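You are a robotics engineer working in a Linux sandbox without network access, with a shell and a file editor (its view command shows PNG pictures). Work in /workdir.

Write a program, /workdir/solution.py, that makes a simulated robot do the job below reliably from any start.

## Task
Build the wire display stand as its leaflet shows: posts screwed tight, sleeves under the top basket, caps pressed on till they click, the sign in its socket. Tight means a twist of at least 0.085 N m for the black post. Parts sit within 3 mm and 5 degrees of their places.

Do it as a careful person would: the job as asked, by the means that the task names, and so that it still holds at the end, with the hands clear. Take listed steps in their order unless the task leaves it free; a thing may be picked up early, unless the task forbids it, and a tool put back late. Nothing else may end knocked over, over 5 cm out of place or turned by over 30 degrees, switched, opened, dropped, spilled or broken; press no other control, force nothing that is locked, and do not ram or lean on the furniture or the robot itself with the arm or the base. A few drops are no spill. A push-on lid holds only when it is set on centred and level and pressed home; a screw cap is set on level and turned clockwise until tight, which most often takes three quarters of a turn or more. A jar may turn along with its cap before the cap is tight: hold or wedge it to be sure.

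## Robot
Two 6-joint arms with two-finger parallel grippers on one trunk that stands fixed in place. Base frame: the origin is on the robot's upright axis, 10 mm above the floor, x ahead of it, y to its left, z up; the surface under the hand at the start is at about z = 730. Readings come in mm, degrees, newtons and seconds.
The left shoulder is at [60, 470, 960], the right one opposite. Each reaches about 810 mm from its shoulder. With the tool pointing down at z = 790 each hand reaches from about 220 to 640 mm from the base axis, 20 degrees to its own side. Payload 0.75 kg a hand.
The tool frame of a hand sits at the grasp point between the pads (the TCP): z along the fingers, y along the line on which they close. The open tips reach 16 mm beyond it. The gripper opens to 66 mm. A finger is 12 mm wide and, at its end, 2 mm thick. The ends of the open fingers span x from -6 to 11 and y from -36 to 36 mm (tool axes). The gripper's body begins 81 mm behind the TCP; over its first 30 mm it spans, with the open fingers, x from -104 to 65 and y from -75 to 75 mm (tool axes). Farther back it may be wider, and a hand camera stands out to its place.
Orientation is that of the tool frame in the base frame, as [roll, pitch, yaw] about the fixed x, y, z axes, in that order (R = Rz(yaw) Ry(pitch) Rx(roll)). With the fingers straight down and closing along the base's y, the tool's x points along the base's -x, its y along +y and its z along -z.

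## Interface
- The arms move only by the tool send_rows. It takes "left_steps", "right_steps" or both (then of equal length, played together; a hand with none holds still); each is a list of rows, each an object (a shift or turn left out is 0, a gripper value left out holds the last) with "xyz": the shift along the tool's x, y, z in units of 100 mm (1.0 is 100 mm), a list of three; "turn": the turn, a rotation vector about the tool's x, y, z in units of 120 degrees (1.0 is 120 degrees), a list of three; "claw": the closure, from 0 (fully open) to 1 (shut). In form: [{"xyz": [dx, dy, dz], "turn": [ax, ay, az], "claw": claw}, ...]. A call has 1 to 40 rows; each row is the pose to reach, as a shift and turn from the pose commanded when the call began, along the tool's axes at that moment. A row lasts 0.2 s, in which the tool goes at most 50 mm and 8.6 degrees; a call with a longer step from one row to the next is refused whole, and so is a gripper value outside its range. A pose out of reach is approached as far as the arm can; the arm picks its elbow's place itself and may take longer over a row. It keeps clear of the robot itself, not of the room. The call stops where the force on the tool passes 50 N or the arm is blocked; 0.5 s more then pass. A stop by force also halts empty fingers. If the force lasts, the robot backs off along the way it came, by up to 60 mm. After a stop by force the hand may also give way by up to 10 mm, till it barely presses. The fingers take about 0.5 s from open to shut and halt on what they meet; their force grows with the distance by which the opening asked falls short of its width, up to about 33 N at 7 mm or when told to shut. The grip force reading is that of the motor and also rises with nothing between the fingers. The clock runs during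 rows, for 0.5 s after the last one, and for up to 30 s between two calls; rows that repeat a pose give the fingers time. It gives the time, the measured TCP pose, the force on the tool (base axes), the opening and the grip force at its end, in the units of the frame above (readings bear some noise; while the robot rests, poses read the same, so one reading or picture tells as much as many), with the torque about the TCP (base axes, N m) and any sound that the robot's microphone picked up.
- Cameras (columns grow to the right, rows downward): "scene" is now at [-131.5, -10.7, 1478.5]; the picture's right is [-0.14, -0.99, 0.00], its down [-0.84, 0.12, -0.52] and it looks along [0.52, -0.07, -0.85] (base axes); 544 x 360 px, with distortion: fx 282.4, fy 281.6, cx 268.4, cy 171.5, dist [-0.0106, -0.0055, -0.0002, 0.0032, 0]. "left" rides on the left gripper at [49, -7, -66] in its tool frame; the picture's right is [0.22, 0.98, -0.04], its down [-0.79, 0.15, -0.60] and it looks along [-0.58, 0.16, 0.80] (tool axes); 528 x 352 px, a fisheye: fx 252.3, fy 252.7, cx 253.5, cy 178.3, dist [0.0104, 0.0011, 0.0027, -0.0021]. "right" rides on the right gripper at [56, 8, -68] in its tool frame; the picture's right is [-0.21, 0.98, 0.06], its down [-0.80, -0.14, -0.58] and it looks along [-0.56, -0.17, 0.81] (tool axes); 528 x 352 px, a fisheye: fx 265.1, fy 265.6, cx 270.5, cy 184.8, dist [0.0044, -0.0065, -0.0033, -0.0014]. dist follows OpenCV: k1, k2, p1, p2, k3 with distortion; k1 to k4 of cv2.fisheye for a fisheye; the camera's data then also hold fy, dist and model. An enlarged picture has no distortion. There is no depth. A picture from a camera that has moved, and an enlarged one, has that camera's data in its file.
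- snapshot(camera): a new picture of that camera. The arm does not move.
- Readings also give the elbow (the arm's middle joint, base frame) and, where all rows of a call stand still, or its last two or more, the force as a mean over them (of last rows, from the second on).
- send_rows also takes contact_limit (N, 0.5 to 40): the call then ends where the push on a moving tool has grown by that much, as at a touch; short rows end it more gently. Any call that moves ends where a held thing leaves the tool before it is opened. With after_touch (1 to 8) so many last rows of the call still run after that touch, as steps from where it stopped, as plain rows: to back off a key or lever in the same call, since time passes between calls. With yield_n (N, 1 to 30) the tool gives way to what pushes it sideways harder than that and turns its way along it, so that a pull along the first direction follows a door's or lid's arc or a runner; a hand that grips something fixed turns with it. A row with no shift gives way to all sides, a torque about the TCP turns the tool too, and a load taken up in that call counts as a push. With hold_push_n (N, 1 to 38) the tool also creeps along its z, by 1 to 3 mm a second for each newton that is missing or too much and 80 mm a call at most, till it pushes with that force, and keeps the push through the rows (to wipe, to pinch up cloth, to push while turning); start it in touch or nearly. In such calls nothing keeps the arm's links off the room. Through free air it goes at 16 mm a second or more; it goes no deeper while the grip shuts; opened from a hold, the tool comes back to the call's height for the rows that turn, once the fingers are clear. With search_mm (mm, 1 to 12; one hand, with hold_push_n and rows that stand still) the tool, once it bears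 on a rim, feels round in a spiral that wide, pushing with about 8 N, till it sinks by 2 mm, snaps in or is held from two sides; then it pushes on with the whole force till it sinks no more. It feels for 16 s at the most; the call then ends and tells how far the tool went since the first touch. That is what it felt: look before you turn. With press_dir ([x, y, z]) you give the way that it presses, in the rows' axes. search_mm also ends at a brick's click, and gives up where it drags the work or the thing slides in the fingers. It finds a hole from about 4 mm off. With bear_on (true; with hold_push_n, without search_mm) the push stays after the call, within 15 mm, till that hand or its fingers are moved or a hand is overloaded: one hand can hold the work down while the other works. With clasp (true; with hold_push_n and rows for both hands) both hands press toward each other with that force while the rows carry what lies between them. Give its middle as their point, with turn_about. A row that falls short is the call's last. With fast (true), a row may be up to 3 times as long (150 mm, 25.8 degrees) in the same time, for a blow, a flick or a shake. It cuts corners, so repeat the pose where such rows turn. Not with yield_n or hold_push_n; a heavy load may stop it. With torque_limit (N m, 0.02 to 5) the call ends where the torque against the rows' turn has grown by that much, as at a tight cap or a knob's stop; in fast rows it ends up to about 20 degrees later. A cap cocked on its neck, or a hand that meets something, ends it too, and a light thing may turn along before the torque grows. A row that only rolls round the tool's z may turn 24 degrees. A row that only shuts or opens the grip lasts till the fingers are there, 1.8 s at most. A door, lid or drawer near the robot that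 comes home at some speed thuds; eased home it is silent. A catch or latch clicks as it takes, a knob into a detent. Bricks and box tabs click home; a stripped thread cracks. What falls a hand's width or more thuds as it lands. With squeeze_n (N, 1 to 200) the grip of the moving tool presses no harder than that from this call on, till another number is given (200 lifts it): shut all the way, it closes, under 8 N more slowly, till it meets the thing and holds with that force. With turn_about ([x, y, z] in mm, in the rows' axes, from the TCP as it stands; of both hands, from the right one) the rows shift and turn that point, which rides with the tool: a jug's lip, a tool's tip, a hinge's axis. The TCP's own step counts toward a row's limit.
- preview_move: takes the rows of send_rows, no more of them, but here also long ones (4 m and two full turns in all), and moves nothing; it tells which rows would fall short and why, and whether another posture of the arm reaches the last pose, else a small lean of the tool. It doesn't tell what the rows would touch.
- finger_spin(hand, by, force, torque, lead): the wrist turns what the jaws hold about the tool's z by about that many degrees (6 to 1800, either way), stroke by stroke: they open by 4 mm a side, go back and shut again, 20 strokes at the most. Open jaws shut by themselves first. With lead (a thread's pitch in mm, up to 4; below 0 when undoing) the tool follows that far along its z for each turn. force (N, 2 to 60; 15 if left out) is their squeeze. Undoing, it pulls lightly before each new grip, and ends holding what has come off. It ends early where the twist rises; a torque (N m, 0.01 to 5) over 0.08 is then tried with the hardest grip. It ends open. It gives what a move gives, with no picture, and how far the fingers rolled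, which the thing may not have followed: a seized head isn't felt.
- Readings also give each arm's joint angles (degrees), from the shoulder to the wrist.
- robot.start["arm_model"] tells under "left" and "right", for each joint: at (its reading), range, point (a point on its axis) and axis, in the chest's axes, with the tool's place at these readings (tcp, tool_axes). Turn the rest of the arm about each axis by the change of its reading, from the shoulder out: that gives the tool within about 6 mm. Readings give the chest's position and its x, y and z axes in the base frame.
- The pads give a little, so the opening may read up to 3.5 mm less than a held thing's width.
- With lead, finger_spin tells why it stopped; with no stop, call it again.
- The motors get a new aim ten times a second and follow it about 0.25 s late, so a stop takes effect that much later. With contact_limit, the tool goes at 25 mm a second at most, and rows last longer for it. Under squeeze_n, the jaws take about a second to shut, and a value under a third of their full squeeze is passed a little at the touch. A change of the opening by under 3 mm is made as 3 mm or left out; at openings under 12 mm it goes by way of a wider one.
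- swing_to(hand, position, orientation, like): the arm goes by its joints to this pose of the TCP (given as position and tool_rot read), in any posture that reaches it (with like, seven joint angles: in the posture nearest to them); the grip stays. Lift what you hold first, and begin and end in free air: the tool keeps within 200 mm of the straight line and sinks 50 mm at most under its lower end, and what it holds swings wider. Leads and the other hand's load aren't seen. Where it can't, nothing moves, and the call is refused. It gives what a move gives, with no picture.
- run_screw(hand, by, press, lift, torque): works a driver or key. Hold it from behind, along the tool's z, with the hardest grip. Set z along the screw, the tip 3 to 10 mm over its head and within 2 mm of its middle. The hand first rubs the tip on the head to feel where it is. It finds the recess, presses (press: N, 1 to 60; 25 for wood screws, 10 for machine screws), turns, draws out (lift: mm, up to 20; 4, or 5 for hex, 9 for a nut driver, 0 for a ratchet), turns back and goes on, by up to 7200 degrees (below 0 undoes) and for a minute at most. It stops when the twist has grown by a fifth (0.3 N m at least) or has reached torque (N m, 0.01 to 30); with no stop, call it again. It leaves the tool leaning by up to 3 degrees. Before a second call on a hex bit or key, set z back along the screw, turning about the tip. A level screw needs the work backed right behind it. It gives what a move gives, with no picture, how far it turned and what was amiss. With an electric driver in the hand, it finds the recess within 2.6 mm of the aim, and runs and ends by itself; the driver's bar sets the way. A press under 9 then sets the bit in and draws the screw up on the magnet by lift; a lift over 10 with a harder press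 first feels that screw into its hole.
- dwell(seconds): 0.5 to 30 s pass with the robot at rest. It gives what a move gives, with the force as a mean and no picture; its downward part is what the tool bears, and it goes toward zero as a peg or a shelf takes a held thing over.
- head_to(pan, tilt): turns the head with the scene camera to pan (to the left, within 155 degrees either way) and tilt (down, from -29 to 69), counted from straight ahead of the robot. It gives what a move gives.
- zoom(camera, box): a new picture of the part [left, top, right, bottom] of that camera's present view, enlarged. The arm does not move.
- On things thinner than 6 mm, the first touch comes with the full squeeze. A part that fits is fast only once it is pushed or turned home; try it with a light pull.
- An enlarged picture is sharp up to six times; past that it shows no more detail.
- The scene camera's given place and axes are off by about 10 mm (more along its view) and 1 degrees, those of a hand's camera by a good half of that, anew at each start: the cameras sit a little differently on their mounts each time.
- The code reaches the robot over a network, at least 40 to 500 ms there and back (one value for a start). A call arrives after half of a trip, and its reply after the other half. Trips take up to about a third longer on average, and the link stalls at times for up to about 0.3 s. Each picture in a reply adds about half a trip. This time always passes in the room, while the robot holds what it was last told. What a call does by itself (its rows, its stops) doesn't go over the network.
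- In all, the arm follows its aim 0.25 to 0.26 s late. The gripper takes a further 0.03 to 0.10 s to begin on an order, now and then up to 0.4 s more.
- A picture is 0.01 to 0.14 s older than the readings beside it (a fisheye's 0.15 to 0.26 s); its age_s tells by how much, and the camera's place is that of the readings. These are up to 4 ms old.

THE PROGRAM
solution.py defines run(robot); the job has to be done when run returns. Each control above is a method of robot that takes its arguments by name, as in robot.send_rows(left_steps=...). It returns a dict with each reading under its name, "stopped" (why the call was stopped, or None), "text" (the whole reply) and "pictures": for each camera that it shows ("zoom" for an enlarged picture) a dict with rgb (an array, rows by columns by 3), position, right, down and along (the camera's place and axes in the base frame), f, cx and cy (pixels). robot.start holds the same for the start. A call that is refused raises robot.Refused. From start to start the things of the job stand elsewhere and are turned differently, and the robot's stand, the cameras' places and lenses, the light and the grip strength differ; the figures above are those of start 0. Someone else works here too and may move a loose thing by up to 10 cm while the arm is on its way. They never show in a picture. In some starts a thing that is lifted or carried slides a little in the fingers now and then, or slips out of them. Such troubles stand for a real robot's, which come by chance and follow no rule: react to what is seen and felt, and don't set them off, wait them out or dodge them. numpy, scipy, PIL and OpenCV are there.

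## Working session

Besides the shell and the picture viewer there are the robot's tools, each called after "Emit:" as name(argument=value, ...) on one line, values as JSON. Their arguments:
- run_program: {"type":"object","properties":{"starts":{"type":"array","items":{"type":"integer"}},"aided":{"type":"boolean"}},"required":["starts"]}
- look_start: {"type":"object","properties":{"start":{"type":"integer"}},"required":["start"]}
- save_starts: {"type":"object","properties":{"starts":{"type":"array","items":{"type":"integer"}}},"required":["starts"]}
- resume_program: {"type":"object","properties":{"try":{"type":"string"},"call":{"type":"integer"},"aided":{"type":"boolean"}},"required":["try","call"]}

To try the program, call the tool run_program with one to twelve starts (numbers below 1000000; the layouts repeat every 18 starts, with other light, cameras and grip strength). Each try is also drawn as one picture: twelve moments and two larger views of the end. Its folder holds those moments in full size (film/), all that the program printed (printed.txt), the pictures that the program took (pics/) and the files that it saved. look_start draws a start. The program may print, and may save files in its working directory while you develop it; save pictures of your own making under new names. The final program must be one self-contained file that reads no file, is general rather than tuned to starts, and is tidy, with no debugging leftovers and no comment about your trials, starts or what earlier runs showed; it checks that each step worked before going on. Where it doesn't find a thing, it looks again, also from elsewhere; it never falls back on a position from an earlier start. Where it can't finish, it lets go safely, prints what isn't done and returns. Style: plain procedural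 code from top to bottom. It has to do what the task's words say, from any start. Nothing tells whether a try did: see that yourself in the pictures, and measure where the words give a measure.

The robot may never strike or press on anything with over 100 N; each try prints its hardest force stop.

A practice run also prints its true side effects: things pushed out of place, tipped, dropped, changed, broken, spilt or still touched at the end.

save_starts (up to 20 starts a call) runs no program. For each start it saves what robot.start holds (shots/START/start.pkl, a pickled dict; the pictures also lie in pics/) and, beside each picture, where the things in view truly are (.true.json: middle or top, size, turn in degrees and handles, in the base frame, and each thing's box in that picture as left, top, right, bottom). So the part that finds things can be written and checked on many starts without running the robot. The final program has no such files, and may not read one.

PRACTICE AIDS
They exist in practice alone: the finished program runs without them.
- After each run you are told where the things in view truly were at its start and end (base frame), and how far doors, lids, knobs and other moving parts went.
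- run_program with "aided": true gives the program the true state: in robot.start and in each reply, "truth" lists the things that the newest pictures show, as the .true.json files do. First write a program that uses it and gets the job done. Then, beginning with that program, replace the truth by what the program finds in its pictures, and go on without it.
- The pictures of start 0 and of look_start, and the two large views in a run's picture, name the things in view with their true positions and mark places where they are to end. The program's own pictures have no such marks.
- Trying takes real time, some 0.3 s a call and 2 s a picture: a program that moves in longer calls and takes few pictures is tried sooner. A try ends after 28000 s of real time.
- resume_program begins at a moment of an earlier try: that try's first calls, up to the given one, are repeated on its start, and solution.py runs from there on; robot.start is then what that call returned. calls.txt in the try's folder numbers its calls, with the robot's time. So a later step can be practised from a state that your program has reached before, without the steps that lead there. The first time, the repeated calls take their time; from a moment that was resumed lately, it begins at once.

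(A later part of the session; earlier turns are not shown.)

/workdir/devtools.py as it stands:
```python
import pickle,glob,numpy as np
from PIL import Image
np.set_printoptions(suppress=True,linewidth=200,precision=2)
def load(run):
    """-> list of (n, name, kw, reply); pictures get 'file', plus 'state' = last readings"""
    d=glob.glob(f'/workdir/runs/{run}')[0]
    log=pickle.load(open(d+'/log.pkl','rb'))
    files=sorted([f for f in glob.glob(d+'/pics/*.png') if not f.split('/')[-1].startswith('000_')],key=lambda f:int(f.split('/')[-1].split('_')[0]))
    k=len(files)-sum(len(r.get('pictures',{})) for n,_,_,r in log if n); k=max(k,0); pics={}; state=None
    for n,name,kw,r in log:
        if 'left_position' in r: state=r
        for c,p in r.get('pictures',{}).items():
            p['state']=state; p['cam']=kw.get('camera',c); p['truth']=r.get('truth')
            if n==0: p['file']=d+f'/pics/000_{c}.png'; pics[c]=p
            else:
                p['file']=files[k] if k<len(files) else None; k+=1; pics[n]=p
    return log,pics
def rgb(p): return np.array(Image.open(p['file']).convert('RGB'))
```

```bash
cd /workdir && cat src/world.py src/shapes.py src/start.py exp/main.py
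```

```text
def thing_balls(job, kind):
    """Balls that cover a thing, in its own frame."""
    if kind in ("base", "basket"):
        balls = grid(np.linspace(-110, 110, 9), np.linspace(-60, 60, 5), (12,), (14,))
        if kind == "base":
            balls = np.vstack([balls + [0, 0, SHELF_HEIGHT, 0], balls - [0, 0, 4, 3], np.insert(CORNERS + 57 * UP, 3, 11.0, axis=1)])
    elif kind == "sign":
        balls = np.vstack([grid(np.linspace(-42, 42, 6), (0,), (38, 53, 68), (8,)), grid((-5, 5), (0,), (6, 18), (6,))])
    else:
        balls = {"post": grid((0,), (0,), np.linspace(9, 141, 11), (9.5,)), "cap": np.array([[0, 0, 8, 12.0]]),
                 "sleeve": np.array([[0, 0, 9, 15.0], [0, 0, 17, 12.0]])}[kind]
    return balls * job["scale"]


def box_in(frame, centre, half, rounding, bottom, top):
    """A prism given in an upright frame."""
    return prism(apply(frame, [*centre[:2], 0]), yaw_of(frame), half, rounding, frame[2, 3] + bottom, frame[2, 3] + top)


# Front and left side from the table's corner, bottom and top: the side table's slab and frame, and what stands on it.
SIDE_TABLE = ((-50, -10, 130, 162), (-20, -40, -700, 162), (180, -40, 0, 210), (180, -80, 0, 700), (70, -260, 0, 300),
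              (40, 130, 490, 700))


def room_prisms(job):
    """The table, the robot's bench, the leaflet, and the higher table with its lamp beyond the table's right edge."""
    corner = shift(UP * job["table"]) @ job["corner"]
    return [prism((600, 0), 0, (2000, 2000), 0, 0, job["table"]),
            prism((-100, 0), 0, (310, 2000), 0, 0, 840),
            prism((1290, 0), 0, (500, 2000), 0, 0, job["table"] + 300),
            *(box_in(corner, (front + 500, left - 500), (500, 500), 0, bottom, top) for front, left, bottom, top in SIDE_TABLE)]


def thing_prisms(job, kind, frame):
    """Prisms that cover a thing, and the room under the basket, where a hand would be caught."""
    if tilt_of(frame) > 20:
        return [prism(ball, 0, (0, 0), ball[3], ball[2] - ball[3], ball[2] + ball[3])
                for ball in placed_balls(frame, thing_balls(job, kind))]
    boxes = {"base": [(0, 0, 112, 62, 0, SHELF_HEIGHT, SHELF_HEIGHT + 24)] + [(x, y, 0, 0, 13, 0, STUD_TOP) for x, y, _ in CORNERS],
             "basket": [(0, 0, 112, 62, 0, -120, 24), (0, 66, 14, 6, 0, 0, 26)] + [(x, y, 0, 0, 14, -120, 24) for x, y, _ in CORNERS],
             "sign": [(0, 0, 50, 2, 0, PLATE_FOOT, SIGN_TOP), (0, 0, TONGUE, 2, 0, 0, PLATE_FOOT)],
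             "post": [(0, 0, 0, 0, 10, 0, POST_LENGTH)], "sleeve": [(0, 0, 0, 0, 13, 0, 26)], "cap": [(0, 0, 0, 0, 11, 0, 16)]}
    return [box_in(frame, box[:2], box[2:4], *box[4:]) for box in np.array(boxes[kind]) * job["scale"]]


def fixture_prisms(fixture):
    return [box_in(fixture["pose"] @ frame, (0, 0), half, 0, -BOARD_TOP, top) for frame, half, top in fixture["boxes"]]


def obstacles(job, ignore=()):
    """All that stands in the arms' way. Till the table has been surveyed, the arms keep high above it."""
    prisms = room_prisms(job) + [prism((740, 0), 0, (500, 2000), 0, 0, job["table"] + 165)] * (not job["surveyed"])
    for thing in job["fixtures"] + job["things"]:
        if thing["state"] not in ("held", "lost") and not any(thing is other for other in ignore):
            prisms += fixture_prisms(thing) if "boxes" in thing else thing_prisms(job, thing["kind"], thing["pose"])
    return prisms


# ---------------------------------------------------------------- the kit's shapes, at full size

WANTED = {"sign": 1, "post": 4, "sleeve": 4, "cap": 4}
ROUND = ("post", "sleeve", "cap")
CORNERS = np.array([[110.0, 60.0, 0.0], [-110.0, 60.0, 0.0], [-110.0, -60.0, 0.0], [110.0, -60.0, 0.0]])
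SHELF_HEIGHT = 17.7
WIRE_PITCH = 18.5
STUD_FOOT = 58.0
STUD_TOP = 67.0
POST_LENGTH = 150.0
RING_TOP = 98.0
FLANGE = 3.1
SLEEVE_TOP = 26.0
CAP_TOP = 16.0
TONGUE = 10.0
PLATE_FOOT = 26.0
BAND_FOOT = 57.6
SIGN_TOP = 76.0
SOCKET = np.array([0.0, 67.6, 23.6])


def rod(start, end, radius, end_radius=None):
    return [*start, *end, radius, radius if end_radius is None else end_radius]


def lathe(profile, places=(ORIGIN,)):
    """Upright rods from (bottom, top, bottom radius, top radius) rows."""
    return [rod((x, y, z0), (x, y, z1), r0, r1) for x, y, _ in places for z0, z1, r0, r1 in profile]


def wire_shelf(z):
    rods = [rod((x, -60, z + 4.3), (x, 60, z + 4.3), 1.2) for x in WIRE_PITCH * np.arange(-4, 5)]
    heights = (z + 1.95, z + 21.7)
    xs, ys = np.linspace(-96.6, 96.6, 9), np.linspace(-46.6, 46.6, 5)
    for s in (1, -1):
        for h in heights:
            rods += [rod((-97, 60 * s, h), (97, 60 * s, h), 1.8), rod((110 * s, -47, h), (110 * s, 47, h), 1.8)]
        rods.append(rod((-110, 30 * s, z + 1.8), (110, 30 * s, z + 1.8), 1.8))
        rods += [rod((xs[k], 60 * s, heights[k % 2]), (xs[k + 1], 60 * s, heights[1 - k % 2]), 1.3) for k in range(8)]
        rods += [rod((110 * s, ys[k], heights[k % 2]), (110 * s, ys[k + 1], heights[1 - k % 2]), 1.3) for k in range(4)]
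    return rods


SHAPES = {
    "base": lathe([(0, 4.4, 11, 11), (4.4, 16.8, 7.6, 7.6), (16.8, 41.6, 13.4, 13.4), (41.6, STUD_FOOT, 7.8, 7.8)], CORNERS)
    + wire_shelf(SHELF_HEIGHT),
    "basket": lathe([(0, 24.1, 14, 14)], CORNERS) + wire_shelf(0.0),
    "post": lathe([(0, RING_TOP - 1.4, 7.94, 7.94), (RING_TOP - 1.4, RING_TOP, 10.18, 10.18),
                   (RING_TOP, POST_LENGTH - 0.9, 7.94, 7.94), (POST_LENGTH - 0.9, POST_LENGTH, 7.94, 6.94)]),
    "sleeve": lathe([(0, FLANGE, 13.9, 13.9), (FLANGE, SLEEVE_TOP, 11, 10.14)]),
    "cap": lathe([(0, 12.9, 10.8, 10.8), (12.9, CAP_TOP, 10.8, 8)]),
}


def circle(radius, z):
    return rot_z(np.arange(0, 361, 15.0)) @ [radius, 0, z]


def box_edges(low, high):
    """The twelve edges of a box, each with the ways that the faces on both sides of it look."""
    middle, half = np.add(low, high) / 2, np.subtract(high, low) / 2
    return [(middle + half * (one * first + other * second + np.outer((-1, 1), along)), one * first, other * second)
            for along, first, second in (np.roll(np.eye(3), k, axis=0) for k in range(3)) for one, other in grid((-1, 1), (-1, 1))]


PLATE = box_edges((-50, -1.9, PLATE_FOOT), (50, 1.9, SIGN_TOP))
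BAND = [(grid((-49.6, 49.6), (2 * side,), (BAND_FOOT, SIGN_TOP - 0.4))[[0, 1, 3, 2, 0]], [0, side, 0], ORIGIN) for side in (1, -1)]

# Lines of points that show where just one of the two faces beside them looks toward the camera.
LINES = {"post": [(circle(6.94, POST_LENGTH), UP, ORIGIN)],
         "sleeve": [(circle(8.42, SLEEVE_TOP), UP, ORIGIN), (circle(8.42, 0), -UP, ORIGIN)],
         "cap": [(circle(8, CAP_TOP), UP, ORIGIN), (circle(8.2, 0), -UP, ORIGIN)],
         "plate": [edge for edge in PLATE if edge[0][:, 2].max() == SIGN_TOP],
         "ridge": [(grid((-50, 50), (-2.7, 2.7), (SIGN_TOP,)), UP, ORIGIN)],
         "sign": PLATE + BAND + box_edges((-TONGUE, -1.9, 0), (TONGUE, 1.9, PLATE_FOOT))}
# Points that are red, and the way that their face looks.
PAINT = {"cap": [(circle(5, 16), UP)],
         "sign": [(grid(np.linspace(-47, 47, 20), (2 * side,), (59.3, 73.7)), [0, side, 0]) for side in (1, -1)]}
WHITE_EDGE = grid(np.linspace(-47, 47, 20), (-1.1, 1.1), (SIGN_TOP,))


def rods_of(job, kind):
    return np.array(SHAPES.get(kind, [])).reshape(-1, 8) * job["scale"]


def shape_of(job, kind):
    return rods_of(job, kind), [(line * job["scale"], np.array(faces)) for line, *faces in LINES.get(kind, [])]


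def things_of(job, *kinds):
    return [thing for thing in job["things"] if thing["kind"] in kinds]


def in_state(things, *states):
    return [thing for thing in things if thing["state"] in states]


def points_along(rods, spacing):
    """Points on the rods' axes, with the radius there and the length that each stands for."""
    points = []
    for one in rods:
        span = length(one[3:6] - one[:3])
        count = int(np.ceil(span / spacing))
        points += [[*(one[:3] + t * (one[3:6] - one[:3])), one[6], span / count] for t in (np.arange(count) + 0.5) / count]
    return np.array(points)


def outer_points(job, thing):
    """The corners of a box round a thing."""
    balls = thing_balls(job, thing["kind"])
    return apply(thing["pose"], grid(*zip((balls[:, :3] - balls[:, 3:]).min(0), (balls[:, :3] + balls[:, 3:]).max(0))))


# ---------------------------------------------------------------- the whole job

ATTEMPTS = 6
STEPS = [("find how the arms and cameras stand", calibrate, ()), ("find the parts", survey, ()),
         ("check the parts", check_parts, ()), ("choose the work place", make_room, ()), ("lay the basket aside", park_basket, ()),
         ("free the parts behind the sign", uncover_parts, ()), ("bring the base to the work place", slide_base, ()),
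         ("lay out the small parts", lay_out_parts, ())]
STEPS += [("fit %s %d" % (kind, count + 1) if kind in ROUND else "fit the " + kind, fit_part, (kind, corner))
          for kind in ("post", "sleeve", "basket", "cap", "sign") for count, corner in enumerate(CORNER_ORDER[:WANTED.get(kind, 1)])]


def new_job(robot):
    """All that is known of the arms and the things. A thing is lost, loose, held, parked, placed, seated or fitted."""
    kinds = ["base", "basket"] + [kind for kind, count in WANTED.items() for _ in range(count)]
    things = [{"kind": kind, "pose": np.eye(4), "doubt": doubt_of(0.3, 1.0), "corner": None,
               "state": "lost" if kind in WANTED else "loose"} for kind in kinds]
    job = {"robot": robot, "things": things, "base": things[0], "basket": things[1], "at hand": things[0], "fixtures": [],
           "views": [], "surveyed": False, "begun": False, "corner": shift([290.0, -200.0, 0.0]),
           "attempt": 0, "chance": np.random.default_rng(4), "unsure": []}
    for hand in HANDS:
        job[hand] = {"way": np.zeros(6), "sag": np.zeros(6), "friction": np.zeros(6), "load": None, "asked": FULL_OPENING}
    note_readings(job, robot.start)
    for hand in HANDS:
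        pic = robot.start["pictures"][hand]
        axes = Rotation.from_matrix(np.array([pic["right"], pic["down"], pic["along"]]).T).as_matrix()
        job[hand].update(lens=pic, told_mount=inverse(job[hand]["read"]) @ pose(axes, pic["position"]), aim=job[hand]["q"])
    unknowns = np.zeros(len(FIRST_DOUBT))
    unknowns[[FIRST_UNKNOWN["scale"], FIRST_UNKNOWN["table"]]] = 0.96, 738.0
    use_unknowns(job, unknowns)
    return job


def succeeds(job, action, *details):
    """Do something, and say what went wrong if it cannot be done."""
    try:
        action(job, *details)
        return True
    except (Trouble, job["robot"].Refused, ValueError) as trouble:
        print("Setback: %s." % trouble)
        trace(job)  #dev
        return False


def carry_out(job, steps):
    """Take the steps in turn, each again after a setback. Returns those that are left undone."""
    for number, (text, step, details) in enumerate(steps):
        for attempt in range(ATTEMPTS):
            job["attempt"] = attempt
            if (not attempt or succeeds(job, recover)) and succeeds(job, step, *details):
                mark(job, NAMES[[one[0] for one in STEPS].index(text)])  #dev
                break
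        else:
            succeeds(job, draw_back)
            succeeds(job, empty_hands)
            return steps[number:]
    return []


def run(robot):
    job = new_job(robot)
    undone = carry_out(job, STEPS)
    for _ in range(3):
        if succeeds(job, draw_back):
            break
    for doubt in job["unsure"]:
        print("Not sure: %s." % doubt)
    print("Not done: %s." % "; ".join(text for text, _, _ in undone) if undone else "The stand is built.")


NAMES = ["cal", "survey", "check", "place", "park", "uncover", "base", "layout"] + ["%s%d" % d for _, _, d in STEPS[8:]]
def trace(job):
    import sys
    note(job, "TROUBLE", " > ".join(f.name for f in traceback.extract_tb(sys.exc_info()[2])[1:]), traceback.format_exc().splitlines()[-1][:200])
    job["troubles"] = job.get("troubles", 0) + 1
    if job["troubles"] > 7: raise RuntimeError("too many troubles")
def leaflet(job):
    target = np.array([770.0, job["base"]["pose"][1, 3], job["table"] + 150]); park(job, "right")
    q, cams = viewpoints(job, "left", target, (330, 380, 430), (-30, 0, 30))
    travel(job, "left", q[np.argmin(unit(cams - target)[:, 0] + length(cams - target) / 2000)])
    note(job, "leaflet", take_picture(job, "left", around(shift(target), 10, 230, 140))["n"])
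def run(robot):
    first = 0
    if RESUME:
        key = min(RESUME, key=lambda k: abs(k[0] - robot.start["t"]) + np.abs(np.array(k[1:]) - (list(robot.start["left_position"]) + list(robot.start["right_position"]))).sum())
        name, blob = RESUME[key]
        job = thaw(robot, base64.b64decode(blob)); note_readings(job, robot.start); job["troubles"] = 0
        first = NAMES.index(name.split("-")[-1]) + ("-" not in name)
    else:
        job = new_job(robot)
        if carry_out(job, STEPS[:2]): return
        first = 2
    if LAST == 'x': return experiment(job)
    undone = carry_out(job, STEPS[first:NAMES.index(LAST) + 1])
    succeeds(job, draw_back)
    print("undone: " + undone[0][0] if undone else "DONE", job["unsure"])
```

```bash
cd /workdir && cat src/plan.py; sed -n '/^def viewpoints/,$p' src/calib.py | head -90
```

```text
# ---------------------------------------------------------------- planning how to take and set down things

OPENING = {"post": 34.0, "sleeve": 38.0, "cap": 35.0, "sign": 22.0, "base": 32.0, "basket": 18.0}
LIFT = {"post": 42.0, "sleeve": 26.0, "cap": 22.0, "sign": 30.0, "base": 34.0, "basket": 36.0}
GRASP_HEIGHT = {"post": POST_LENGTH - 13, "sleeve": 17.5, "cap": 11.0, "sign": SIGN_TOP - 13, "base": STUD_FOOT - 5.5, "basket": 21.7}
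PAD_DEPTH = {"post": 6.0, "sleeve": 8.5, "cap": 10.5, "sign": 5.0, "base": 10.5, "basket": -1.0}
ENTRY = {"post": STUD_TOP - STUD_FOOT, "sleeve": POST_LENGTH - RING_TOP, "basket": POST_LENGTH - RING_TOP - FLANGE,
         "cap": 9.0, "sign": 17.8}
LOOK_GAP = 18.0
RELAY_COST = 5.0
PASSING_COST = 3.0


def seat(job, kind, corner=0, base=None):
    """Where a part sits in the finished stand."""
    shelf = UP * (STUD_FOOT + RING_TOP + FLANGE)
    place = {"post": CORNERS[corner] + UP * STUD_FOOT, "sleeve": CORNERS[corner] + UP * (STUD_FOOT + RING_TOP),
             "cap": CORNERS[corner] + UP * (STUD_FOOT + POST_LENGTH - ENTRY["cap"]),
             "basket": shelf, "sign": shelf + SOCKET - UP * ENTRY["sign"]}
    if kind == "sign" and job["basket"]["state"] == "fitted":
        base = job["basket"]["pose"] @ shift(-shelf * job["scale"])
    return (job["work"] if base is None else base) @ shift(place[kind] * job["scale"])


def later_obstacles(job, kind, ignore=(), corner=None):
    """What will stand in the way when a part of this kind goes on, but for the post at the given corner."""
    frames = [("base", job["work"])] + [("post", seat(job, "post", k)) for k in range(4) if k != corner and kind != "post"]
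    if kind == "basket":
        frames += [("sleeve", seat(job, "sleeve", k)) for k in range(4)]
    else:
        frames.append(("basket", seat(job, "basket") if kind in ("cap", "sign") else job["work"] @ job["parking"]))
    if "board home" in job:
        frames.append(("sign", job["board home"] @ inverse(job["board"]["pose"]) @ things_of(job, "sign")[0]["pose"]))
    gone = things_of(job, "base", "basket") + [thing for thing in job["things"] if kind != "post"
                                               and (thing["kind"] == "post" or thing["state"] == "fitted")]
    return obstacles(job, gone + list(ignore)) + [one for kind, frame in frames for one in thing_prisms(job, kind, frame)]


def pads_of(kind):
    return np.array([2.5, 0.0, PAD_DEPTH[kind]])


def holds_of(job, kind):
    """The poses that a thing may have in the tool's frame, and how awkward each is."""
    if kind in ROUND:
        ways = grid((0,), (0,), (0,), np.arange(-60, 61, 4))
    elif kind == "sign":
        ways = grid((0, -19, 19, -38, 38), (0,), (0,), np.arange(-56, 57, 4))
    elif kind == "base":
        ways = np.vstack([grid((x,), (y,), np.arange(0, 360, 15), np.arange(-48, 49, 6)) for x, y, _ in CORNERS])
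    else:
        ways = np.vstack([grid(xs, (y,), headings, np.arange(-52, 53, 4))
                          for xs, y, headings in (((-110, 110), 0, (90, 270)), ((0,), -60, (0, 180)))])
    x, _, heading, tilt = ways.T
    tools = pose(tool_rot(heading, tilt), np.insert(ways[:, :2], 2, GRASP_HEIGHT[kind], axis=1) * job["scale"])
    holds = shift(pads_of(kind)) @ inverse(tools)
    return holds, (kind == "sign") * (x / 25) ** 2 + (kind == "base") * np.maximum(holds[:, 0, 3] / 60 + 0.7, 0) ** 2


def twins_of(kind, step=5):
    """The turns that leave a thing as it was."""
    return pose(rot_z(np.arange(0, 360, step if kind in ROUND else 180 if kind == "sign" else 360)))


def posture_cost(q):
    """How badly a posture suits fine work: a low shoulder, a stretched elbow, a straight wrist, a rolled forearm or hand."""
    return (np.maximum(q[..., 1] - 60, 0) ** 2 / 60 + np.maximum(45 - q[..., 2], 0) ** 2 / 300
            + np.maximum(30 - np.abs(q[..., 4]), 0) ** 2 / 150 + (q[..., 3] / 55) ** 2 + (q[..., 5] / 170) ** 2)


def stance_costs(job, hand, kind, frames, holds, lift, prisms, least_gap=2.5):
    """Cost of taking or leaving a thing at these poses in these holds; infinite where the arm cannot get there and up again."""
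    tools = frames @ inverse(holds)
    costs = np.full(tools.shape[:-2], np.inf)
    tilt = 180 - tilt_of(tools)
    good = (tilt < 62) & (length(apply(tools, -HAND_LENGTH * UP) - SHOULDER[hand]) < length(UPPER_ARM) + FOREARM)
    q = joints_for(hand, np.stack([tools[good], shift(lift * UP) @ tools[good]], 1))
    reached = (np.ptp(q, axis=1).max(-1, initial=0) < 50) & (q[:, 0, 1] - job[hand]["errors"][1] < JOINT_HIGH[1] + 1)
    good[good], q = reached, q[reached]
    balls = arm_balls(hand, q, hand_balls(job, hand, OPENING[kind]))
    gap = ball_gaps(balls, [one for one in prisms if one[-1] > job["table"] + BOARD_TOP + 1]).min((1, 2), initial=100)
    over_table = (balls[:, 0, :, 2] - balls[:, 0, :, 3] + np.where(balls[:, 0, :, 3] < 8, 100, -2)) - job["table"]
    gap = np.minimum(gap, over_table.min(-1, initial=100)) - least_gap
    spare = SHOULDER_STRENGTH - gravity_torques(hand, q[:, 0], WEIGHT[kind], np.broadcast_to(holds, tools.shape)[good][:, :3, 3])[:, 1]
    strain = 3 * np.maximum(1 - spare, 0) ** 2
    sight = np.insert(np.linspace(job[hand]["mount"][:3, 3], pads_of(kind), 10)[1:7], 3, 7.0, axis=1)
    strain += 1.5 * (ball_gaps(placed_balls(tools[good], sight), prisms).min(-1, initial=100) < 0)
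    costs[good] = np.where(gap > 0, posture_cost(q).max(-1, initial=0) + strain + 60 / (np.abs(gap) + 4) ** 2, np.inf)
    return costs + (tilt / 45) ** 2 + (tilt / 48) ** 4


def lift_of(job, kind, frames):
    """How far a thing has to go straight up from these poses to be free."""
    height = np.min(frames[..., 2, 3]) - job["table"]
    if kind == "basket" and height > 25 and np.min(length(frames[..., :2, 3] - job["work"][:2, 3])) < 60:
        return (STUD_FOOT + POST_LENGTH) * job["scale"] + LOOK_GAP - height
    return ENTRY[kind] + LOOK_GAP if height > 45 else LIFT[kind]


def hold_costs(job, hand, kind, frames, prisms, step=5):
    """For each twin of a thing at these poses and each hold on it, the cost of taking or leaving it there."""
    holds, awkward = holds_of(job, kind)
    if kind in ROUND and np.min(frames[..., 2, 3]) > job["table"] + 45:
        awkward = np.maximum(holds[:, 0, 2] + 0.25, 0) ** 2 * 6
    twins = frames[..., None, None, :, :] @ twins_of(kind, step)[:, None]
    return stance_costs(job, hand, kind, twins, holds, lift_of(job, kind, frames), prisms) + awkward


def least_costs(job, kind, frames, prisms, step=5):
    """For each hand and each hold, the least cost of taking or leaving a thing at these poses."""
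    return np.array([hold_costs(job, hand, kind, frames, prisms, step).min(-2) for hand in HANDS])


def seat_costs(job, kind, corner=None):
    return least_costs(job, kind, seat(job, kind, corner or 0), later_obstacles(job, kind, (), corner))


def plan_passing(job, kind, giver, holds, onward, prisms):
    """For each of the giver's holds, the cost of handing a thing over in the air, and both tools' poses."""
    taker = OTHER[giver]
    onward = onward[HANDS.index(taker)]
    x, y, z, yaw = grid((270, 340, 410), (-80, 0, 80), (130, 240, 310), np.arange(0, 360, 15)).T
    frames = pose(rot_z(yaw), np.stack([x, y, z + job["table"]], -1))
    frames = frames[ball_gaps(placed_balls(frames, thing_balls(job, kind)), prisms).min(-1) > 25]
    giving = stance_costs(job, giver, kind, frames[:, None], holds, LIFT[kind], prisms, 15.0)
    givers = placed_balls(inverse(holds), hand_balls(job, giver, OPENING[kind]))[:, :, None]
    best = [(np.inf, None, None)] * len(holds)
    for hold in np.flatnonzero(np.isfinite(onward))[::2]:
        for tool in twins_of(kind) @ inverse(holds_of(job, kind)[0][hold]):
            takers = np.vstack(placed_balls(shift(np.outer((-1, 0, 1), LIFT[kind] * UP)) @ tool, hand_balls(job, taker, OPENING[kind])))
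            gap = (length(givers[..., :3] - takers[:, :3]) - givers[..., 3] - takers[:, 3]).min((1, 2))
            if gap.max() > 8:
                costs = giving + stance_costs(job, taker, kind, frames, inverse(tool), LIFT[kind], prisms, 15.0)[:, None]
                total = np.where(gap > 8, costs.min(0) / 2 + onward[hold] + PASSING_COST + 200 / gap ** 2, np.inf)
                best = [old if old[0] <= cost else (cost, frame @ inverse(given), frame @ tool)
                        for old, cost, frame, given in zip(best, total, frames[costs.argmin(0)], holds)]
    return best


def plan_fetch(job, thing, onward, prisms, may_pass=False):
    """The cheapest way to get a thing in hand, given the onward cost of each hand and hold."""
    kind, plans = thing["kind"], []
    holds = holds_of(job, kind)[0]
    first = [hold_costs(job, hand, kind, thing["pose"], prisms) for hand in HANDS]
    for passing in range(1 + may_pass):
        for side, hand in enumerate(HANDS):
            costs = first[side] + onward[side]
            if passing and first[side].min() + 2 * PASSING_COST + onward[1 - side].min() < min(plan["cost"] for plan in plans):
                some = np.isfinite(first[side].min(0))
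                costs[:, some] = first[side][:, some] + [way[0] for way in plan_passing(job, kind, hand, holds[some], onward, prisms)]
            twin, hold = np.unravel_index(np.argmin(costs + variety(job, costs.shape)), costs.shape)
            plans.append({"cost": costs.min(), "hand": hand, "hold": (side, hold),
                          "tool": thing["pose"] @ twins_of(kind)[twin] @ inverse(holds[hold])})
    return min(plans, key=lambda plan: plan["cost"])


def off_board(job, points):
    """How far points lie outside the outline of the board."""
    return (np.abs(apply(inverse(job["board"]["pose"]), points)[..., :2]) - job["board"]["boxes"][0][1]).max(-1)


def table_spots(job, kind, places, prisms):
    """Poses (from x, y, yaw) in which a thing stands firm on the table, or a small one on the board, and the room round each."""
    frames = pose(rot_z(places[:, 2]), np.insert(places[:, :2], 2, job["table"], axis=1))
    if kind in ROUND:
        outside = off_board(job, frames[:, :3, 3])
        frames = (shift(np.outer(outside < 0, BOARD_TOP * UP)) @ frames)[(outside > 17) | (outside < -14)]
        prisms = [one for one in prisms if one[-1] > job["table"] + BOARD_TOP + 1]
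    feet = apply(inverse(job["corner"]) @ frames, CORNERS * job["scale"] * (kind not in ROUND))
    room = ball_gaps(placed_balls(frames, thing_balls(job, kind)), [one for one in prisms if one[-1] > job["table"] + 1])
    return frames, np.minimum(room.min(-1), feet[..., :2].min((1, 2)) - 6)


def plan_relay(job, thing, onward, reserved=()):
    """The cheapest way to bring a small part to a spot on the table from where it can go on."""
    kind = thing["kind"]
    now, later = obstacles(job, [thing]), later_obstacles(job, kind, [thing])
    first = least_costs(job, kind, thing["pose"], now)
    spots, room = table_spots(job, kind, grid(np.arange(290, 700, 14), np.arange(-400, 460, 14), (0,)), now + later + list(reserved))
    spots, costs = spots[room > 8], 250 / room[room > 8] ** 2
    crowded = np.maximum(40 - ball_gaps(np.insert(spots[:, :3, 3] + 130 * UP, 3, 60, axis=1), now + later), 0) / 30
    far = np.array([np.maximum(length(spots[:, :2, 3] - SHOULDER[hand][:2]) - 580, 0) ** 2 / 9000 for hand in HANDS])
    rough = costs + crowded + sum((far + np.minimum(leg.min(1), 50)[:, None]).min(0) for leg in (first, onward))
    order = np.argsort(rough - 0.5 * np.random.default_rng(0).gumbel(size=len(rough)))
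    best = {"cost": np.inf}
    for some in np.array_split(order[:120], 4):
        if len(some) and best["cost"] > RELAY_COST + first.min():
            leaving = least_costs(job, kind, spots[some], later, 20) + onward[:, None]
            total = least_costs(job, kind, spots[some], now, 20) + (costs[some] + leaving.min((0, 2)))[:, None]
            plan = plan_fetch(job, thing, total.min(1), now)
            best = min(best, dict(plan, spot=spots[some[total.argmin(1)[plan["hold"]]]]), key=lambda plan: plan["cost"])
    return best


def plan_parking(job):
    """The cheapest way to lay the basket across the base, such that it can later be lifted out and set on the posts."""
    basket = job["basket"]
    turn, y = grid((-90, 90), (0, -10, -20)).T
    parkings = pose(rot_z(turn), np.outer(y, [0, 1, 0]) + UP * (SHELF_HEIGHT + 23.5) * job["scale"])
    now, spots = obstacles(job, [basket]), job["base"]["pose"] @ parkings
    leaving = least_costs(job, "basket", job["work"] @ parkings, later_obstacles(job, "basket")) + seat_costs(job, "basket")[:, None]
    total = least_costs(job, "basket", spots, now) + leaving.min((0, 2))[:, None]
    plan = plan_fetch(job, basket, total.min(1), now)
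    return dict(plan, spot=spots[total.argmin(1)[plan["hold"]]])


def tugged(job, frames, corners, ways):
    """The poses that the base passes when a corner is drawn along a way: it turns such that its feet slide least."""
    feet, turns, path = CORNERS * job["scale"], np.linspace(-0.6, 0.6, 61), [frames]
    step = ways / 12
    for _ in range(12):
        hitch = (path[-1] @ shift(feet[corners]))[:, :3, 3]
        swirl = np.radians(np.cross(UP, apply(path[-1], feet) - hitch[:, None]))
        turn = turns[length(unit(step)[:, None] + turns[:, None, None, None] * swirl).sum(-1).argmin(0)]
        path.append(pose(rot_z(turn * length(step)), hitch + step) @ shift(-hitch) @ path[-1])
    return np.stack(path, 1)


def off_work_place(job, frames):
    return length(apply(frames, CORNERS) - apply(job["work"], CORNERS)).max(-1)


def base_walks(job, prisms, first_costs):
    """Ways to walk the base to its work place, corner by corner, the best first: cost, corners, and the poses of each go."""
    feet = CORNERS * job["scale"]
    balls = np.vstack([thing_balls(job, "base"), placed_balls(job["parking"], thing_balls(job, "basket"))])
    balls, prisms = balls[length(balls[:, :2]) > 90], [one for one in prisms if one[-1] > job["table"] + 1]
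    walks, whole = [(0.0, [], [job["base"]["pose"][None]])], []
    for go in range(6):
        which, corner, share, aside = grid(range(len(walks)), range(4), (0.25, 0.4, 0.55, 0.7, 0.85, 1.0), (-24, -12, 0, 12, 24)).T
        which, corner = which.astype(int), corner.astype(int)
        starts = np.array([walk[2][-1][-1] for walk in walks])[which]
        hitch = (starts @ shift(feet[corner]))[:, :3, 3]
        ways = (rot_z(aside) @ (apply(job["work"], feet)[corner] - hitch)[..., None])[..., 0] * share[:, None] * [1, 1, 0]
        paths = tugged(job, starts, corner, ways)
        room = np.minimum(ball_gaps(placed_balls(paths[:, ::2], balls), prisms).min(-1),
                          (apply(inverse(job["corner"]) @ paths[:, ::2], feet)[..., 0].min(-1) - 3) / 1.3)
        room = np.maximum(room[:, 1:] + np.maximum(5 - room[:, :1], 0), 1e-3).min(1)
        reach = np.min([length(hitch[:, :2] - SHOULDER[hand][:2]) for hand in HANDS], axis=0)
        costs = (np.array([walk[0] for walk in walks])[which] + 1 + 0.6 * bool(go) + ((3 + length(ways) / 12) / room) ** 2
                 + (wrap(yaw_of(paths[:, -1]) - yaw_of(starts)) / 40) ** 2
                 + (np.maximum(reach - 560, 0) ** 2 / 3000 if go else first_costs[corner]))
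        missing = off_work_place(job, paths[:, -1])
        order = np.argsort(costs + np.sqrt(missing) / 3)
        order = order[np.sort(np.unique(((which * 4 + corner) * 100 + share * 20)[order], return_index=True)[1])]
        longer = [(costs[k], walks[which[k]][1] + [corner[k]], walks[which[k]][2] + [paths[k]]) for k in order[:24]]
        whole += [(cost + (missing[k] / 5) ** 2, corners, goes[1:]) for (cost, corners, goes), k in zip(longer, order)]
        walks = [walk for walk in longer if walk[0] + 1 < min(one[0] for one in whole)][:16]
        if not walks:
            break
    return sorted(whole, key=lambda walk: walk[0])


def plan_slide(job, prisms):
    """The next go of the base's walk, with the basket on it: the hand, its hold and the path; and the poses of the whole walk."""
    start = job["base"]["pose"]
    holds, awkward = holds_of(job, "base")
    first = least_costs(job, "base", start, prisms + thing_prisms(job, "basket", start @ job["parking"])).reshape(2, 4, -1)
    plans = []
    for cost, corners, goes in base_walks(job, prisms, first.min((0, 2)) / 2)[:12]:
        for hand, costs in zip(HANDS, first[:, corners[0]]):
            some = corners[0] * len(costs) + np.argsort(costs)[:80]
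            later = [stance_costs(job, hand, "base", frame, holds[some], LIFT["base"], prisms + thing_prisms(job, "basket", frame @ job["parking"]))
                     for frame in goes[0][3::3]]
            along = inverse(start @ inverse(holds[some]))[:, 1, :3] @ unit(pose_gap(goes[0][-1], start, CORNERS[corners[0]])[:3])
            total = cost + (np.sort(costs)[:80] + np.max(later, axis=0) + awkward[some]) / 2 - 0.5 * along ** 2
            hold = holds[some[np.argmin(total + variety(job, len(total)))]]
            plans.append({"cost": total.min(), "hand": hand, "tool": start @ inverse(hold), "path": goes[0], "walk": np.vstack(goes)})
    plan = min(plans, key=lambda plan: plan["cost"])
    return plan if plan["cost"] < 80 else dict(plan, cost=np.inf)


def upright_over(hand, frames):
    """The tool's pose with the fingers pointing down the z axis of these frames, at their origin."""
    return frames @ pose(tool_rot(bearing(hand, frames[..., :3, 3]) - yaw_of(frames), 0.0))


def upright_costs(job, base):
    """For each hand and each corner, the cost of standing upright over the post."""
    tops = np.stack([seat(job, "cap", corner, base) @ shift(28 * UP) for corner in range(4)])
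    return np.nan_to_num([posture_cost(joints_for(hand, upright_over(hand, tops))) for hand in HANDS], nan=np.inf)


def choose_work_place(job):
    """Settle on the pose for the base at which all the parts are best put on. Tells whether there is one."""
    sign = things_of(job, "sign")[0]
    fixed = obstacles(job, things_of(job, "base", "basket", "sleeve", "cap"))
    frames, room = table_spots(job, "base", grid(np.arange(330, 520, 6), np.arange(-280, 260, 6), np.arange(-115, -64, 5)), fixed)
    frames, room = frames[room > 6], room[room > 6]
    costs = upright_costs(job, frames).min(0).sum(0) + ((yaw_of(frames) + 90) / 25) ** 2 + 150 / room ** 2
    from_left = length(apply(frames, CORNERS * job["scale"])[..., :2] - SHOULDER["left"][:2])
    costs += np.sum(np.maximum(from_left - 640, 0) ** 2, axis=1) / 5000 + (frames[:, 1, 3] / 110) ** 2
    for part in things_of(job, "sleeve", "cap"):
        costs += 0.4 * np.all(np.abs(apply(inverse(frames), part["pose"][:3, 3])[:, :2]) < [135, 85], axis=1)
    choices = [(np.inf, None, None)]
    while costs.min(initial=np.inf) + 9 < min(choice[0] for choice in choices) and len(choices) < 30:
        job["work"], cost = frames[costs.argmin()], costs.min()
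        costs[length(apply(frames, CORNERS) - apply(job["work"], CORNERS)).max(-1) < 16] = np.inf
        onward = seat_costs(job, "sign")
        cost += min(plan_fetch(job, sign, onward, later_obstacles(job, "sign", job["things"]))["cost"], onward.min() + 10 * PASSING_COST)
        if cost + 9 < min(choice[0] for choice in choices):
            parking = plan_parking(job)
            job["parking"] = inverse(job["base"]["pose"]) @ parking["spot"]
            choices.append((cost + parking["cost"] / 4 + plan_slide(job, fixed)["cost"], job["work"], job["parking"]))
    cost, job["work"], job["parking"] = min(choices, key=lambda choice: choice[0])
    return cost < np.inf


def pairings(job, kind, corners):
    """Share out the loose parts of a kind among the corners: part, corner, and the cost of carrying it straight there."""
    parts = in_state(things_of(job, kind), "loose")
    if len(parts) < len(corners):
        raise Trouble("a %s is missing" % kind)
    first = np.array([least_costs(job, kind, part["pose"], later_obstacles(job, kind, [part])) for part in parts])
    costs = (first[:, None] + [seat_costs(job, kind, corner) for corner in corners]).min((2, 3))
    return [(parts[i], corners[j], costs[i, j]) for i, j in zip(*linear_sum_assignment(np.minimum(costs, 2 * RELAY_COST)))]
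def viewpoints(job, hand, target, distances, rolls=(0,), margin=22.0, ignore=()):
    """Joint angles from which a hand's camera has the target in clear sight, and the camera's places there."""
    heading, tilt, roll, distance = grid(np.arange(-60, 61, 15), np.arange(-20, 61, 10), rolls, distances).T
    rots = tool_rot(bearing(hand, target) + heading, tilt, roll)
    cameras = target - distance[:, None] * (rots @ CLEAR_SIGHT)
    q = joints_for(hand, pose(rots, cameras - rots @ job[hand]["mount"][:3, 3]))
    good = np.abs(q[:, 4]) > 12
    q, cameras = q[good], cameras[good]
    good = free_room(job, hand, q, hand_balls(job, hand), obstacles(job)) > margin
    if job["surveyed"]:
        sight = target + unit(cameras - target)[:, None] * np.arange(30.0, min(distances), 8.0)[:, None]
        seen = good & (ball_gaps(np.insert(sight, 3, 0.0, axis=-1), obstacles(job, ignore)).min(-1) > 8)
        good = seen if seen.any() else good
    return q[good], cameras[good]


def variety(job, shape):
    """Extra costs by chance, so that a step that is tried again goes another way."""
    return min(job["attempt"], 2) * job["chance"].uniform(size=shape)


def askance_cost(cameras, things):
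    """How much a sign among these things shows only its edge to cameras at these places."""
    return sum(10 * np.maximum(0.6 - np.abs(unit(apply(inverse(thing["pose"]), cameras) - 50 * UP)[:, 1]), 0)
               for thing in things if thing["kind"] == "sign")


def face(job, hand, target, distances=(200, 250, 300, 360, 440), avoid=(), things=()):
    """Turn a hand's camera on a point, from steeply above if it can, and from elsewhere than the places to avoid."""
    q, cameras = viewpoints(job, hand, target, distances, (-60, 0, 60), ignore=things)
    if not len(q):
        raise Trouble("the %s hand finds no place to look from" % hand)
    cost = length(cameras - target) / 100 - 4 * unit(cameras - target)[:, 2] + length(q - true_joints(job, hand)) / 120
    cost += askance_cost(cameras, things) + variety(job, len(q))
    for place in avoid:
        cost += 4 * np.exp(-length(unit(cameras - target) - unit(place - target)) ** 2 / 0.15)
    travel(job, hand, q[np.argmin(cost)])
    return cameras[np.argmin(cost)]


def search_shelf(pic, rods, frames, hidden, blurs):
    """Among guessed poses (in the camera's frame) and their offspring, the one that lays the rods best on dark lines."""
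    chance = np.random.default_rng(1)
    seen = (hidden == 0).astype(np.float32)
    dark = np.clip(0.9 - tints(pic).max(-1), 0, 1) * seen
    for blur in blurs:
        points = points_along(rods[(rods[:, 6] > 1.5) | (blur < 4)], max(12.0, 2.2 * blur))
        sigma = blur * pic["f"] / np.median(length(frames[:, :3, 3]))
        fine, wide = (cv2.GaussianBlur(dark, (0, 0), s) / (cv2.GaussianBlur(seen, (0, 0), s) + 1e-3) for s in (sigma, 3 * sigma))
        lines = (fine - wide) * seen
        scores = np.concatenate([sample(lines, project(pic, apply(some, points[:, :3])), 0) @ (points[:, 3] * points[:, 4])
                                 for some in np.array_split(frames, 1 + len(frames) // 2000)])
        best = frames[np.argsort(-scores)[:40]]
        parents = np.repeat(best, 30, axis=0)
        noise = chance.normal(size=(len(parents), 7)) * blur
        frames = np.vstack([best, shift(0.5 * noise[:, :3] + 1.5 * noise[:, 3:4] * unit(parents[:, :3, 3]))
                            @ parents @ pose(rot_of(noise[:, 4:] * [0.3, 0.3, 0.35]))])
    return best[0]


def fit_shelf(job, pic, kind, frame, reaches=(5, 3, 2, 1.5, 1.5), hidden=None, freedom=1.0):
    doubt = doubt_of((5 * freedom, 5 * freedom, 5), (20, 20, 20 * freedom))
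    return fit_shape(pic, tints(pic).max(-1), shape_of(job, kind), frame, doubt, reaches, hidden)


def shelves_in(job, pic):
    """Search a whole picture for the two wire shelves and tell the base from the basket."""
    x, y, yaw = grid(np.arange(340, 740, 9), np.arange(-330, 330, 9), np.arange(-180, 0, 7.5)).T
    guesses = inverse(pic["pose"]) @ pose(rot_z(yaw), np.stack([x, y, np.full_like(x, job["table"] + 9)], -1))
    hidden, found = cv2.dilate(pic["hidden"], disc(10)), []
    for _ in range(2):
        frame = search_shelf(pic, rods_of(job, "basket"), guesses, hidden, (7, 6, 5, 4, 3, 2.5, 2, 1.5))
        found.append({"basket": fit_shelf(job, pic, "basket", frame),
                      "base": fit_shelf(job, pic, "base", frame @ shift(-UP * SHELF_HEIGHT * job["scale"]))})
        corners = project(pic, apply(frame, np.vstack([CORNERS * 1.1, CORNERS * 1.1 + 24 * UP])))
        cv2.fillConvexPoly(hidden, cv2.convexHull(corners.astype(np.int32)), 255)
    pairs = [{"base": first["base"], "basket": second["basket"]} for first, second in (found, found[::-1])]
    return max(pairs, key=lambda pair: pair["base"]["share"] + pair["basket"]["share"])


# ---------------------------------------------------------------- finding out how arms and cameras truly stand
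#
# The unknowns are, for each arm, 18 joint errors and its camera's turn and shift; then the kit's scale,
# the table's height, and x, y and yaw of the base and of the basket.

ARM_DOUBT = np.array([1.5, 1.5, 1.5, 3, 3, 3, 0.001, 0.1, 0.1, 0.3, 0.3, 0.3] + [0.08] * 6 + [0.6] * 3 + [5.0] * 3)
FIRST_DOUBT = np.concatenate([ARM_DOUBT, ARM_DOUBT, [0.03, 12.0], np.full(6, 200.0)])
FIRST_UNKNOWN = {"left": 0, "right": 24, "scale": 48, "table": 49, "base": 50, "basket": 53}
```

```bash
cd /workdir && sed -n '/^def covered_by/,$p' src/vis.py | head -90
```

```text
def covered_by(job, pic, things):
    """Mask of the pixels that the hand's fingers or these things take up."""
    mask = np.zeros_like(pic["hidden"])
    for thing in things:
        mask |= silhouette(pic, shape_of(job, thing["kind"]), inverse(pic["pose"]) @ thing["pose"])
    return pic["hidden"] | cv2.dilate(mask, disc(2 + pic["f"] / 250))


def measure(job, pic, thing, doubt):
    """Fit a thing to a picture near where it is thought to be, leaving out what stands in front of it.

    The base is fitted together with the black parts that are fast on it.
    """
    def distance(one):
        return length(outer_points(job, one).mean(0) - pic["pose"][:3, 3]) - 100 * (one["state"] == "held")

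    rods, lines = shape_of(job, thing["kind"])
    joined = [part for part in things_of(job, "post", "basket") if part["state"] == "fitted" and thing is job["base"]]
    for part in joined:
        rods = np.vstack([rods, moved(inverse(thing["pose"]) @ part["pose"], rods_of(job, part["kind"]))])
    in_front = [other for other in things_of(job, "basket", *WANTED) if not any(other is one for one in joined + [thing])
                and other["state"] != "lost" and distance(other) < distance(thing) + 150 * (thing["kind"] not in WANTED)]
    hidden = covered_by(job, pic, in_front)
    image = tints(pic) if thing["kind"] in WANTED else tints(pic).max(-1)
    frame = inverse(pic["pose"]) @ thing["pose"]
    paint = np.reshape([points * job["scale"] for points, face in PAINT.get(thing["kind"], [])
                        if frame[:3, :3] @ face @ unit(apply(frame, points.mean(0))) < -0.25], (-1, 3))
    edge_on = thing["kind"] == "sign" and not len(paint)
    if edge_on:
        (rods, lines), paint = shape_of(job, "plate"), WHITE_EDGE * job["scale"]
        hidden &= ~silhouette(pic, shape_of(job, "ridge"), frame) if job[pic["hand"]]["load"] is thing else 255
    starts = [search_shape(pic, image, (rods, lines), paint, "white" if edge_on else "red", frame, doubt, hidden)]
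    if thing["kind"] not in WANTED:
        starts.append(frame)
        if doubt[3, 3] > 12 and (thing is job["base"] or thing["state"] != "fitted"):
            starts.append(search_level(pic, rods_of(job, thing["kind"]), starts[0], 30, 6, hidden))
    fits = [fit_shape(pic, image, (rods, lines), frame, doubt, (6, 4, 2.5, 1.5, 1.5), hidden, start) for start in starts]
    fit = fits[np.argmax([fit["share"] - handicap for fit, handicap in zip(fits, (0.0, 0.02, 0.05))])]
    if thing["kind"] == "sign" and not edge_on and paint_share(pic, apply(fit["pose"], paint), "red", hidden) < 0.5:
        fit["share"] = 0.0
    return dict(fit, pose=pic["pose"] @ fit["pose"], sure=not edge_on)
```

```bash
cd /workdir && grep -v '  fit' runs/047_start158/notes.txt | cut -c1-220 | tail -40; cat tmp/off.py | head -80
```

```text
141 found sleeve [0.66, 0.61, 0.46, 0.44] [0.77 0.87 0.8  0.69]
141 found cap [0.93, 0.91, 0.89, 0.83, 0.47, 0.37, 0.24, 0.23] [0.86 0.78 0.86 0.81 0.35 0.15 0.3  0.4 ]
141 socket [0.81 0.03]
141 MARK survey
152 identify sleeve [0.96 0.46 0.17 0.15 0.11 0.22 0.25 0.22 0.23 0.21 0.16 0.15 0.18 0.17] [ 611.12 -204.8   744.84] 0.19
152 MARK check
152 MARK place
167 close in basket [-0.48  0.35  0.69]
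168 grip left basket 3.40 [ 0.65  0.   -0.57]
187 MARK park
204 close in sign [-0.16  0.22  0.35]
205 grip right sign 2.90 [-0.38  0.   -0.19]
208 board [-41.77  -4.39  -0.  ] [-42.2   -4.55   0.  ]
208 move cap [ 677.01 -108.6   746.17]
208 TROUBLE uncover_parts > move_parts > relay <run_path>.Trouble: no hand can move the cap as it has to
217 shelf base 0.77 [-0.82  0.35  0.27  0.07 -0.02 -0.02]
222 shelf basket 0.73 [ 0.85  0.03 -1.65  0.08 -0.15  0.13]
232 identify sign [0.87] [ 538.66 -136.1   746.27] 5.14
232 move cap [ 677.01 -108.6   746.17]
232 TROUBLE uncover_parts > move_parts > relay <run_path>.Trouble: no hand can move the cap as it has to
239 shelf base 0.79 [0.51 1.09 0.22 0.09 0.11 0.08]
244 shelf basket 0.74 [-0.14 -0.42 -0.62  0.11  0.12 -0.07]
254 identify sign [0.89] [ 538.33 -137.36  747.53] 4.58
254 move cap [ 677.01 -108.6   746.17]
254 TROUBLE uncover_parts > move_parts > relay <run_path>.Trouble: no hand can move the cap as it has to
260 shelf base 0.76 [-0.14  0.12  0.06  0.04  0.07  0.11]
265 shelf basket 0.73 [ 0.57 -0.02 -0.46 -0.14 -0.11 -0.08]
277 identify sign [0.86] [ 538.2  -137.16  747.37] 4.63
277 move cap [ 677.01 -108.6   746.17]
277 TROUBLE uncover_parts > move_parts > relay <run_path>.Trouble: no hand can move the cap as it has to
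283 shelf base 0.79 [-0.1  -0.18 -0.09  0.03  0.13 -0.06]
288 shelf basket 0.74 [-0.32  0.21  0.02 -0.01  0.03  0.02]
298 identify sign [0.89] [ 538.57 -137.78  747.16] 4.71
298 move cap [ 677.01 -108.6   746.17]
298 TROUBLE uncover_parts > move_parts > relay <run_path>.Trouble: no hand can move the cap as it has to
305 shelf base 0.78 [-0.04  0.19  0.24  0.09  0.06 -0.01]
310 shelf basket 0.73 [-0.26  0.05 -0.51 -0.17 -0.06  0.09]
321 identify sign [0.89] [ 538.31 -137.52  747.51] 4.67
321 move cap [ 677.01 -108.6   746.17]
321 TROUBLE uncover_parts > move_parts > relay <run_path>.Trouble: no hand can move the cap as it has to
import os; os.environ['OMP_NUM_THREADS']='1'
import sys,pickle,zlib,glob,time,json
sys.path.insert(0,'/workdir')
import devtools, lib
from lib import *
from PIL import Image
np.set_printoptions(suppress=True,linewidth=200,precision=2,legacy='1.25')
lib.note=lambda job,*a: print(*['%.2f'%w if isinstance(w,(float,np.floating)) else w for w in a]) if job.get('verbose',1) else None
def load_job(run,mark=None,views=True):
    d=glob.glob(f'/workdir/runs/{run}')[0]
    ex=pickle.load(open(d+'/extra.pkl','rb'))
    n,blob=ex['marks'][mark or list(ex['marks'])[-1]]
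    job=pickle.loads(zlib.decompress(blob)); job['views']=[]; job['n']=n
    for h in HANDS: job[h]['lens']['rgb']=np.zeros(job[h]['lens']['shape'],np.uint8)
    log,files=devtools.load(run)
    job['log']=log; job['ex']=ex
    def pic(k):
        p=dict(ex['pics'][k]); p.setdefault('other arm',np.zeros((0,4))); p['rgb']=devtools.rgb(files[k]); return locate_camera(job,p)
    job['pic']=pic
    if views: job['views']=[pic(k) for k,p in ex['pics'].items() if p.get('model')=='fisheye' and k<=n]
    return job
def truths(job,upto=None):
    out=[]
    for n,name,kw,r in job['log']:
        if upto and n>upto: break
        for t in r.get('truth') or []:
            if 'centre' in t and not any(o['name']==t['name'] and np.allclose(o['centre'],t['centre'],atol=3) for o in out): out.append(t)
    return out
def save(ims,cols=3,name='/workdir/tmp/s.png',w=None):
    ims=[np.dstack([i]*3) if i.ndim==2 else i for i in ims]
    ims=[np.clip(i*255,0,255).astype(np.uint8) if i.dtype!=np.uint8 else i for i in ims]
    if w: ims=[cv2.resize(i,(w,int(i.shape[0]*w/i.shape[1])),interpolation=cv2.INTER_AREA) for i in ims]
    h=max(i.shape[0] for i in ims); w=max(i.shape[1] for i in ims)
    W=np.zeros((h*((len(ims)+cols-1)//cols),w*cols,3),np.uint8)
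    for j,i in enumerate(ims): W[j//cols*h:,j%cols*w:][:i.shape[0],:i.shape[1]]=i
    Image.fromarray(W).save(name)
def overlay(p,last=None):
    im=p['rgb'].copy()
    for px,good,sw in p.get('dbg',[])[-(last or 99):]:
        for q,g in zip(px,good): cv2.circle(im,(int(q[0]*8),int(q[1]*8)),8,(0,255,0) if g else (255,0,255),-1,shift=3)
    cv2.putText(im,'%d %s'%(p['n'],p['hand'][0]),(4,20),0,0.7,(255,255,0),2)
    return im
NAMES={'base':'stand base','basket':'top basket','sign':'price sign','post':'black post','sleeve':'tapered sleeve','cap':'post cap'}
def check(job,T):
    o={}
    for t in job['things']:
        c=np.array([u['centre'][:2] for u in T if u['name']==NAMES[t['kind']]]); d=t['pose'][:2,3]-c; o.setdefault(t['kind'],[]).append(d[np.argmin(length(d))])
    return ' '.join('%s%s'%(k,np.round(length(np.array(v))).astype(int)) for k,v in o.items())
def draw_plan(job,k=0.55,extra=()):
    W,H=int(1200*k),int(540*k); im=np.full((H,W,3),255,np.uint8)
    px=lambda p:(int((660-p[1])*k),int((790-p[0])*k))
    for sy in (470,-470): cv2.circle(im,px((60,sy)),int(568*k),(0,200,0),1)
    cv2.polylines(im,[np.array([px(apply(job['corner'],p)) for p in ([600,0,0],[0,0,0],[0,1200,0])])],False,(0,0,255),1)
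    def dp(p,col):
        cx,cy,c,s,hx,hy,r,b,t=p
        if hx==0: cv2.circle(im,px((cx,cy)),int(r*k),col,-1)
        else: cv2.polylines(im,[np.array([px((cx+c*hx*a-s*hy*b,cy+s*hx*a+c*hy*b)) for a,b in ((1,1),(1,-1),(-1,-1),(-1,1))])],True,col,1)
    for p in [q for f in job['fixtures'] for q in fixture_prisms(f)]: dp(p,(220,140,0))
    for t in job['things']:
        for p in thing_prisms(job,t['kind'],t['pose']): dp(p,{'cap':(255,0,0),'sleeve':(150,150,150),'sign':(255,0,0),'basket':(200,0,200)}.get(t['kind'],(0,0,0)))
    for kind,fr,col in extra:
        for p in thing_prisms(job,kind,fr): dp(p,col)
    cv2.rectangle(im,(0,0),(W-1,H-1),(0,0,0),1)
    return im

def state_at(job,n):
    """arms' readings as at call n"""
    for k,name,kw,r in job['log']:
        if n-12<=k<=n and 'left_position' in r: note_readings(job,r)
def truth_at(job,n,w):
    return [ts for k,_,_,r in job['log'] if k<=n for ts in [[t for t in r.get('truth') or [] if w in t['name']]] if ts][-1]
lib.mark=lambda *a:None
```

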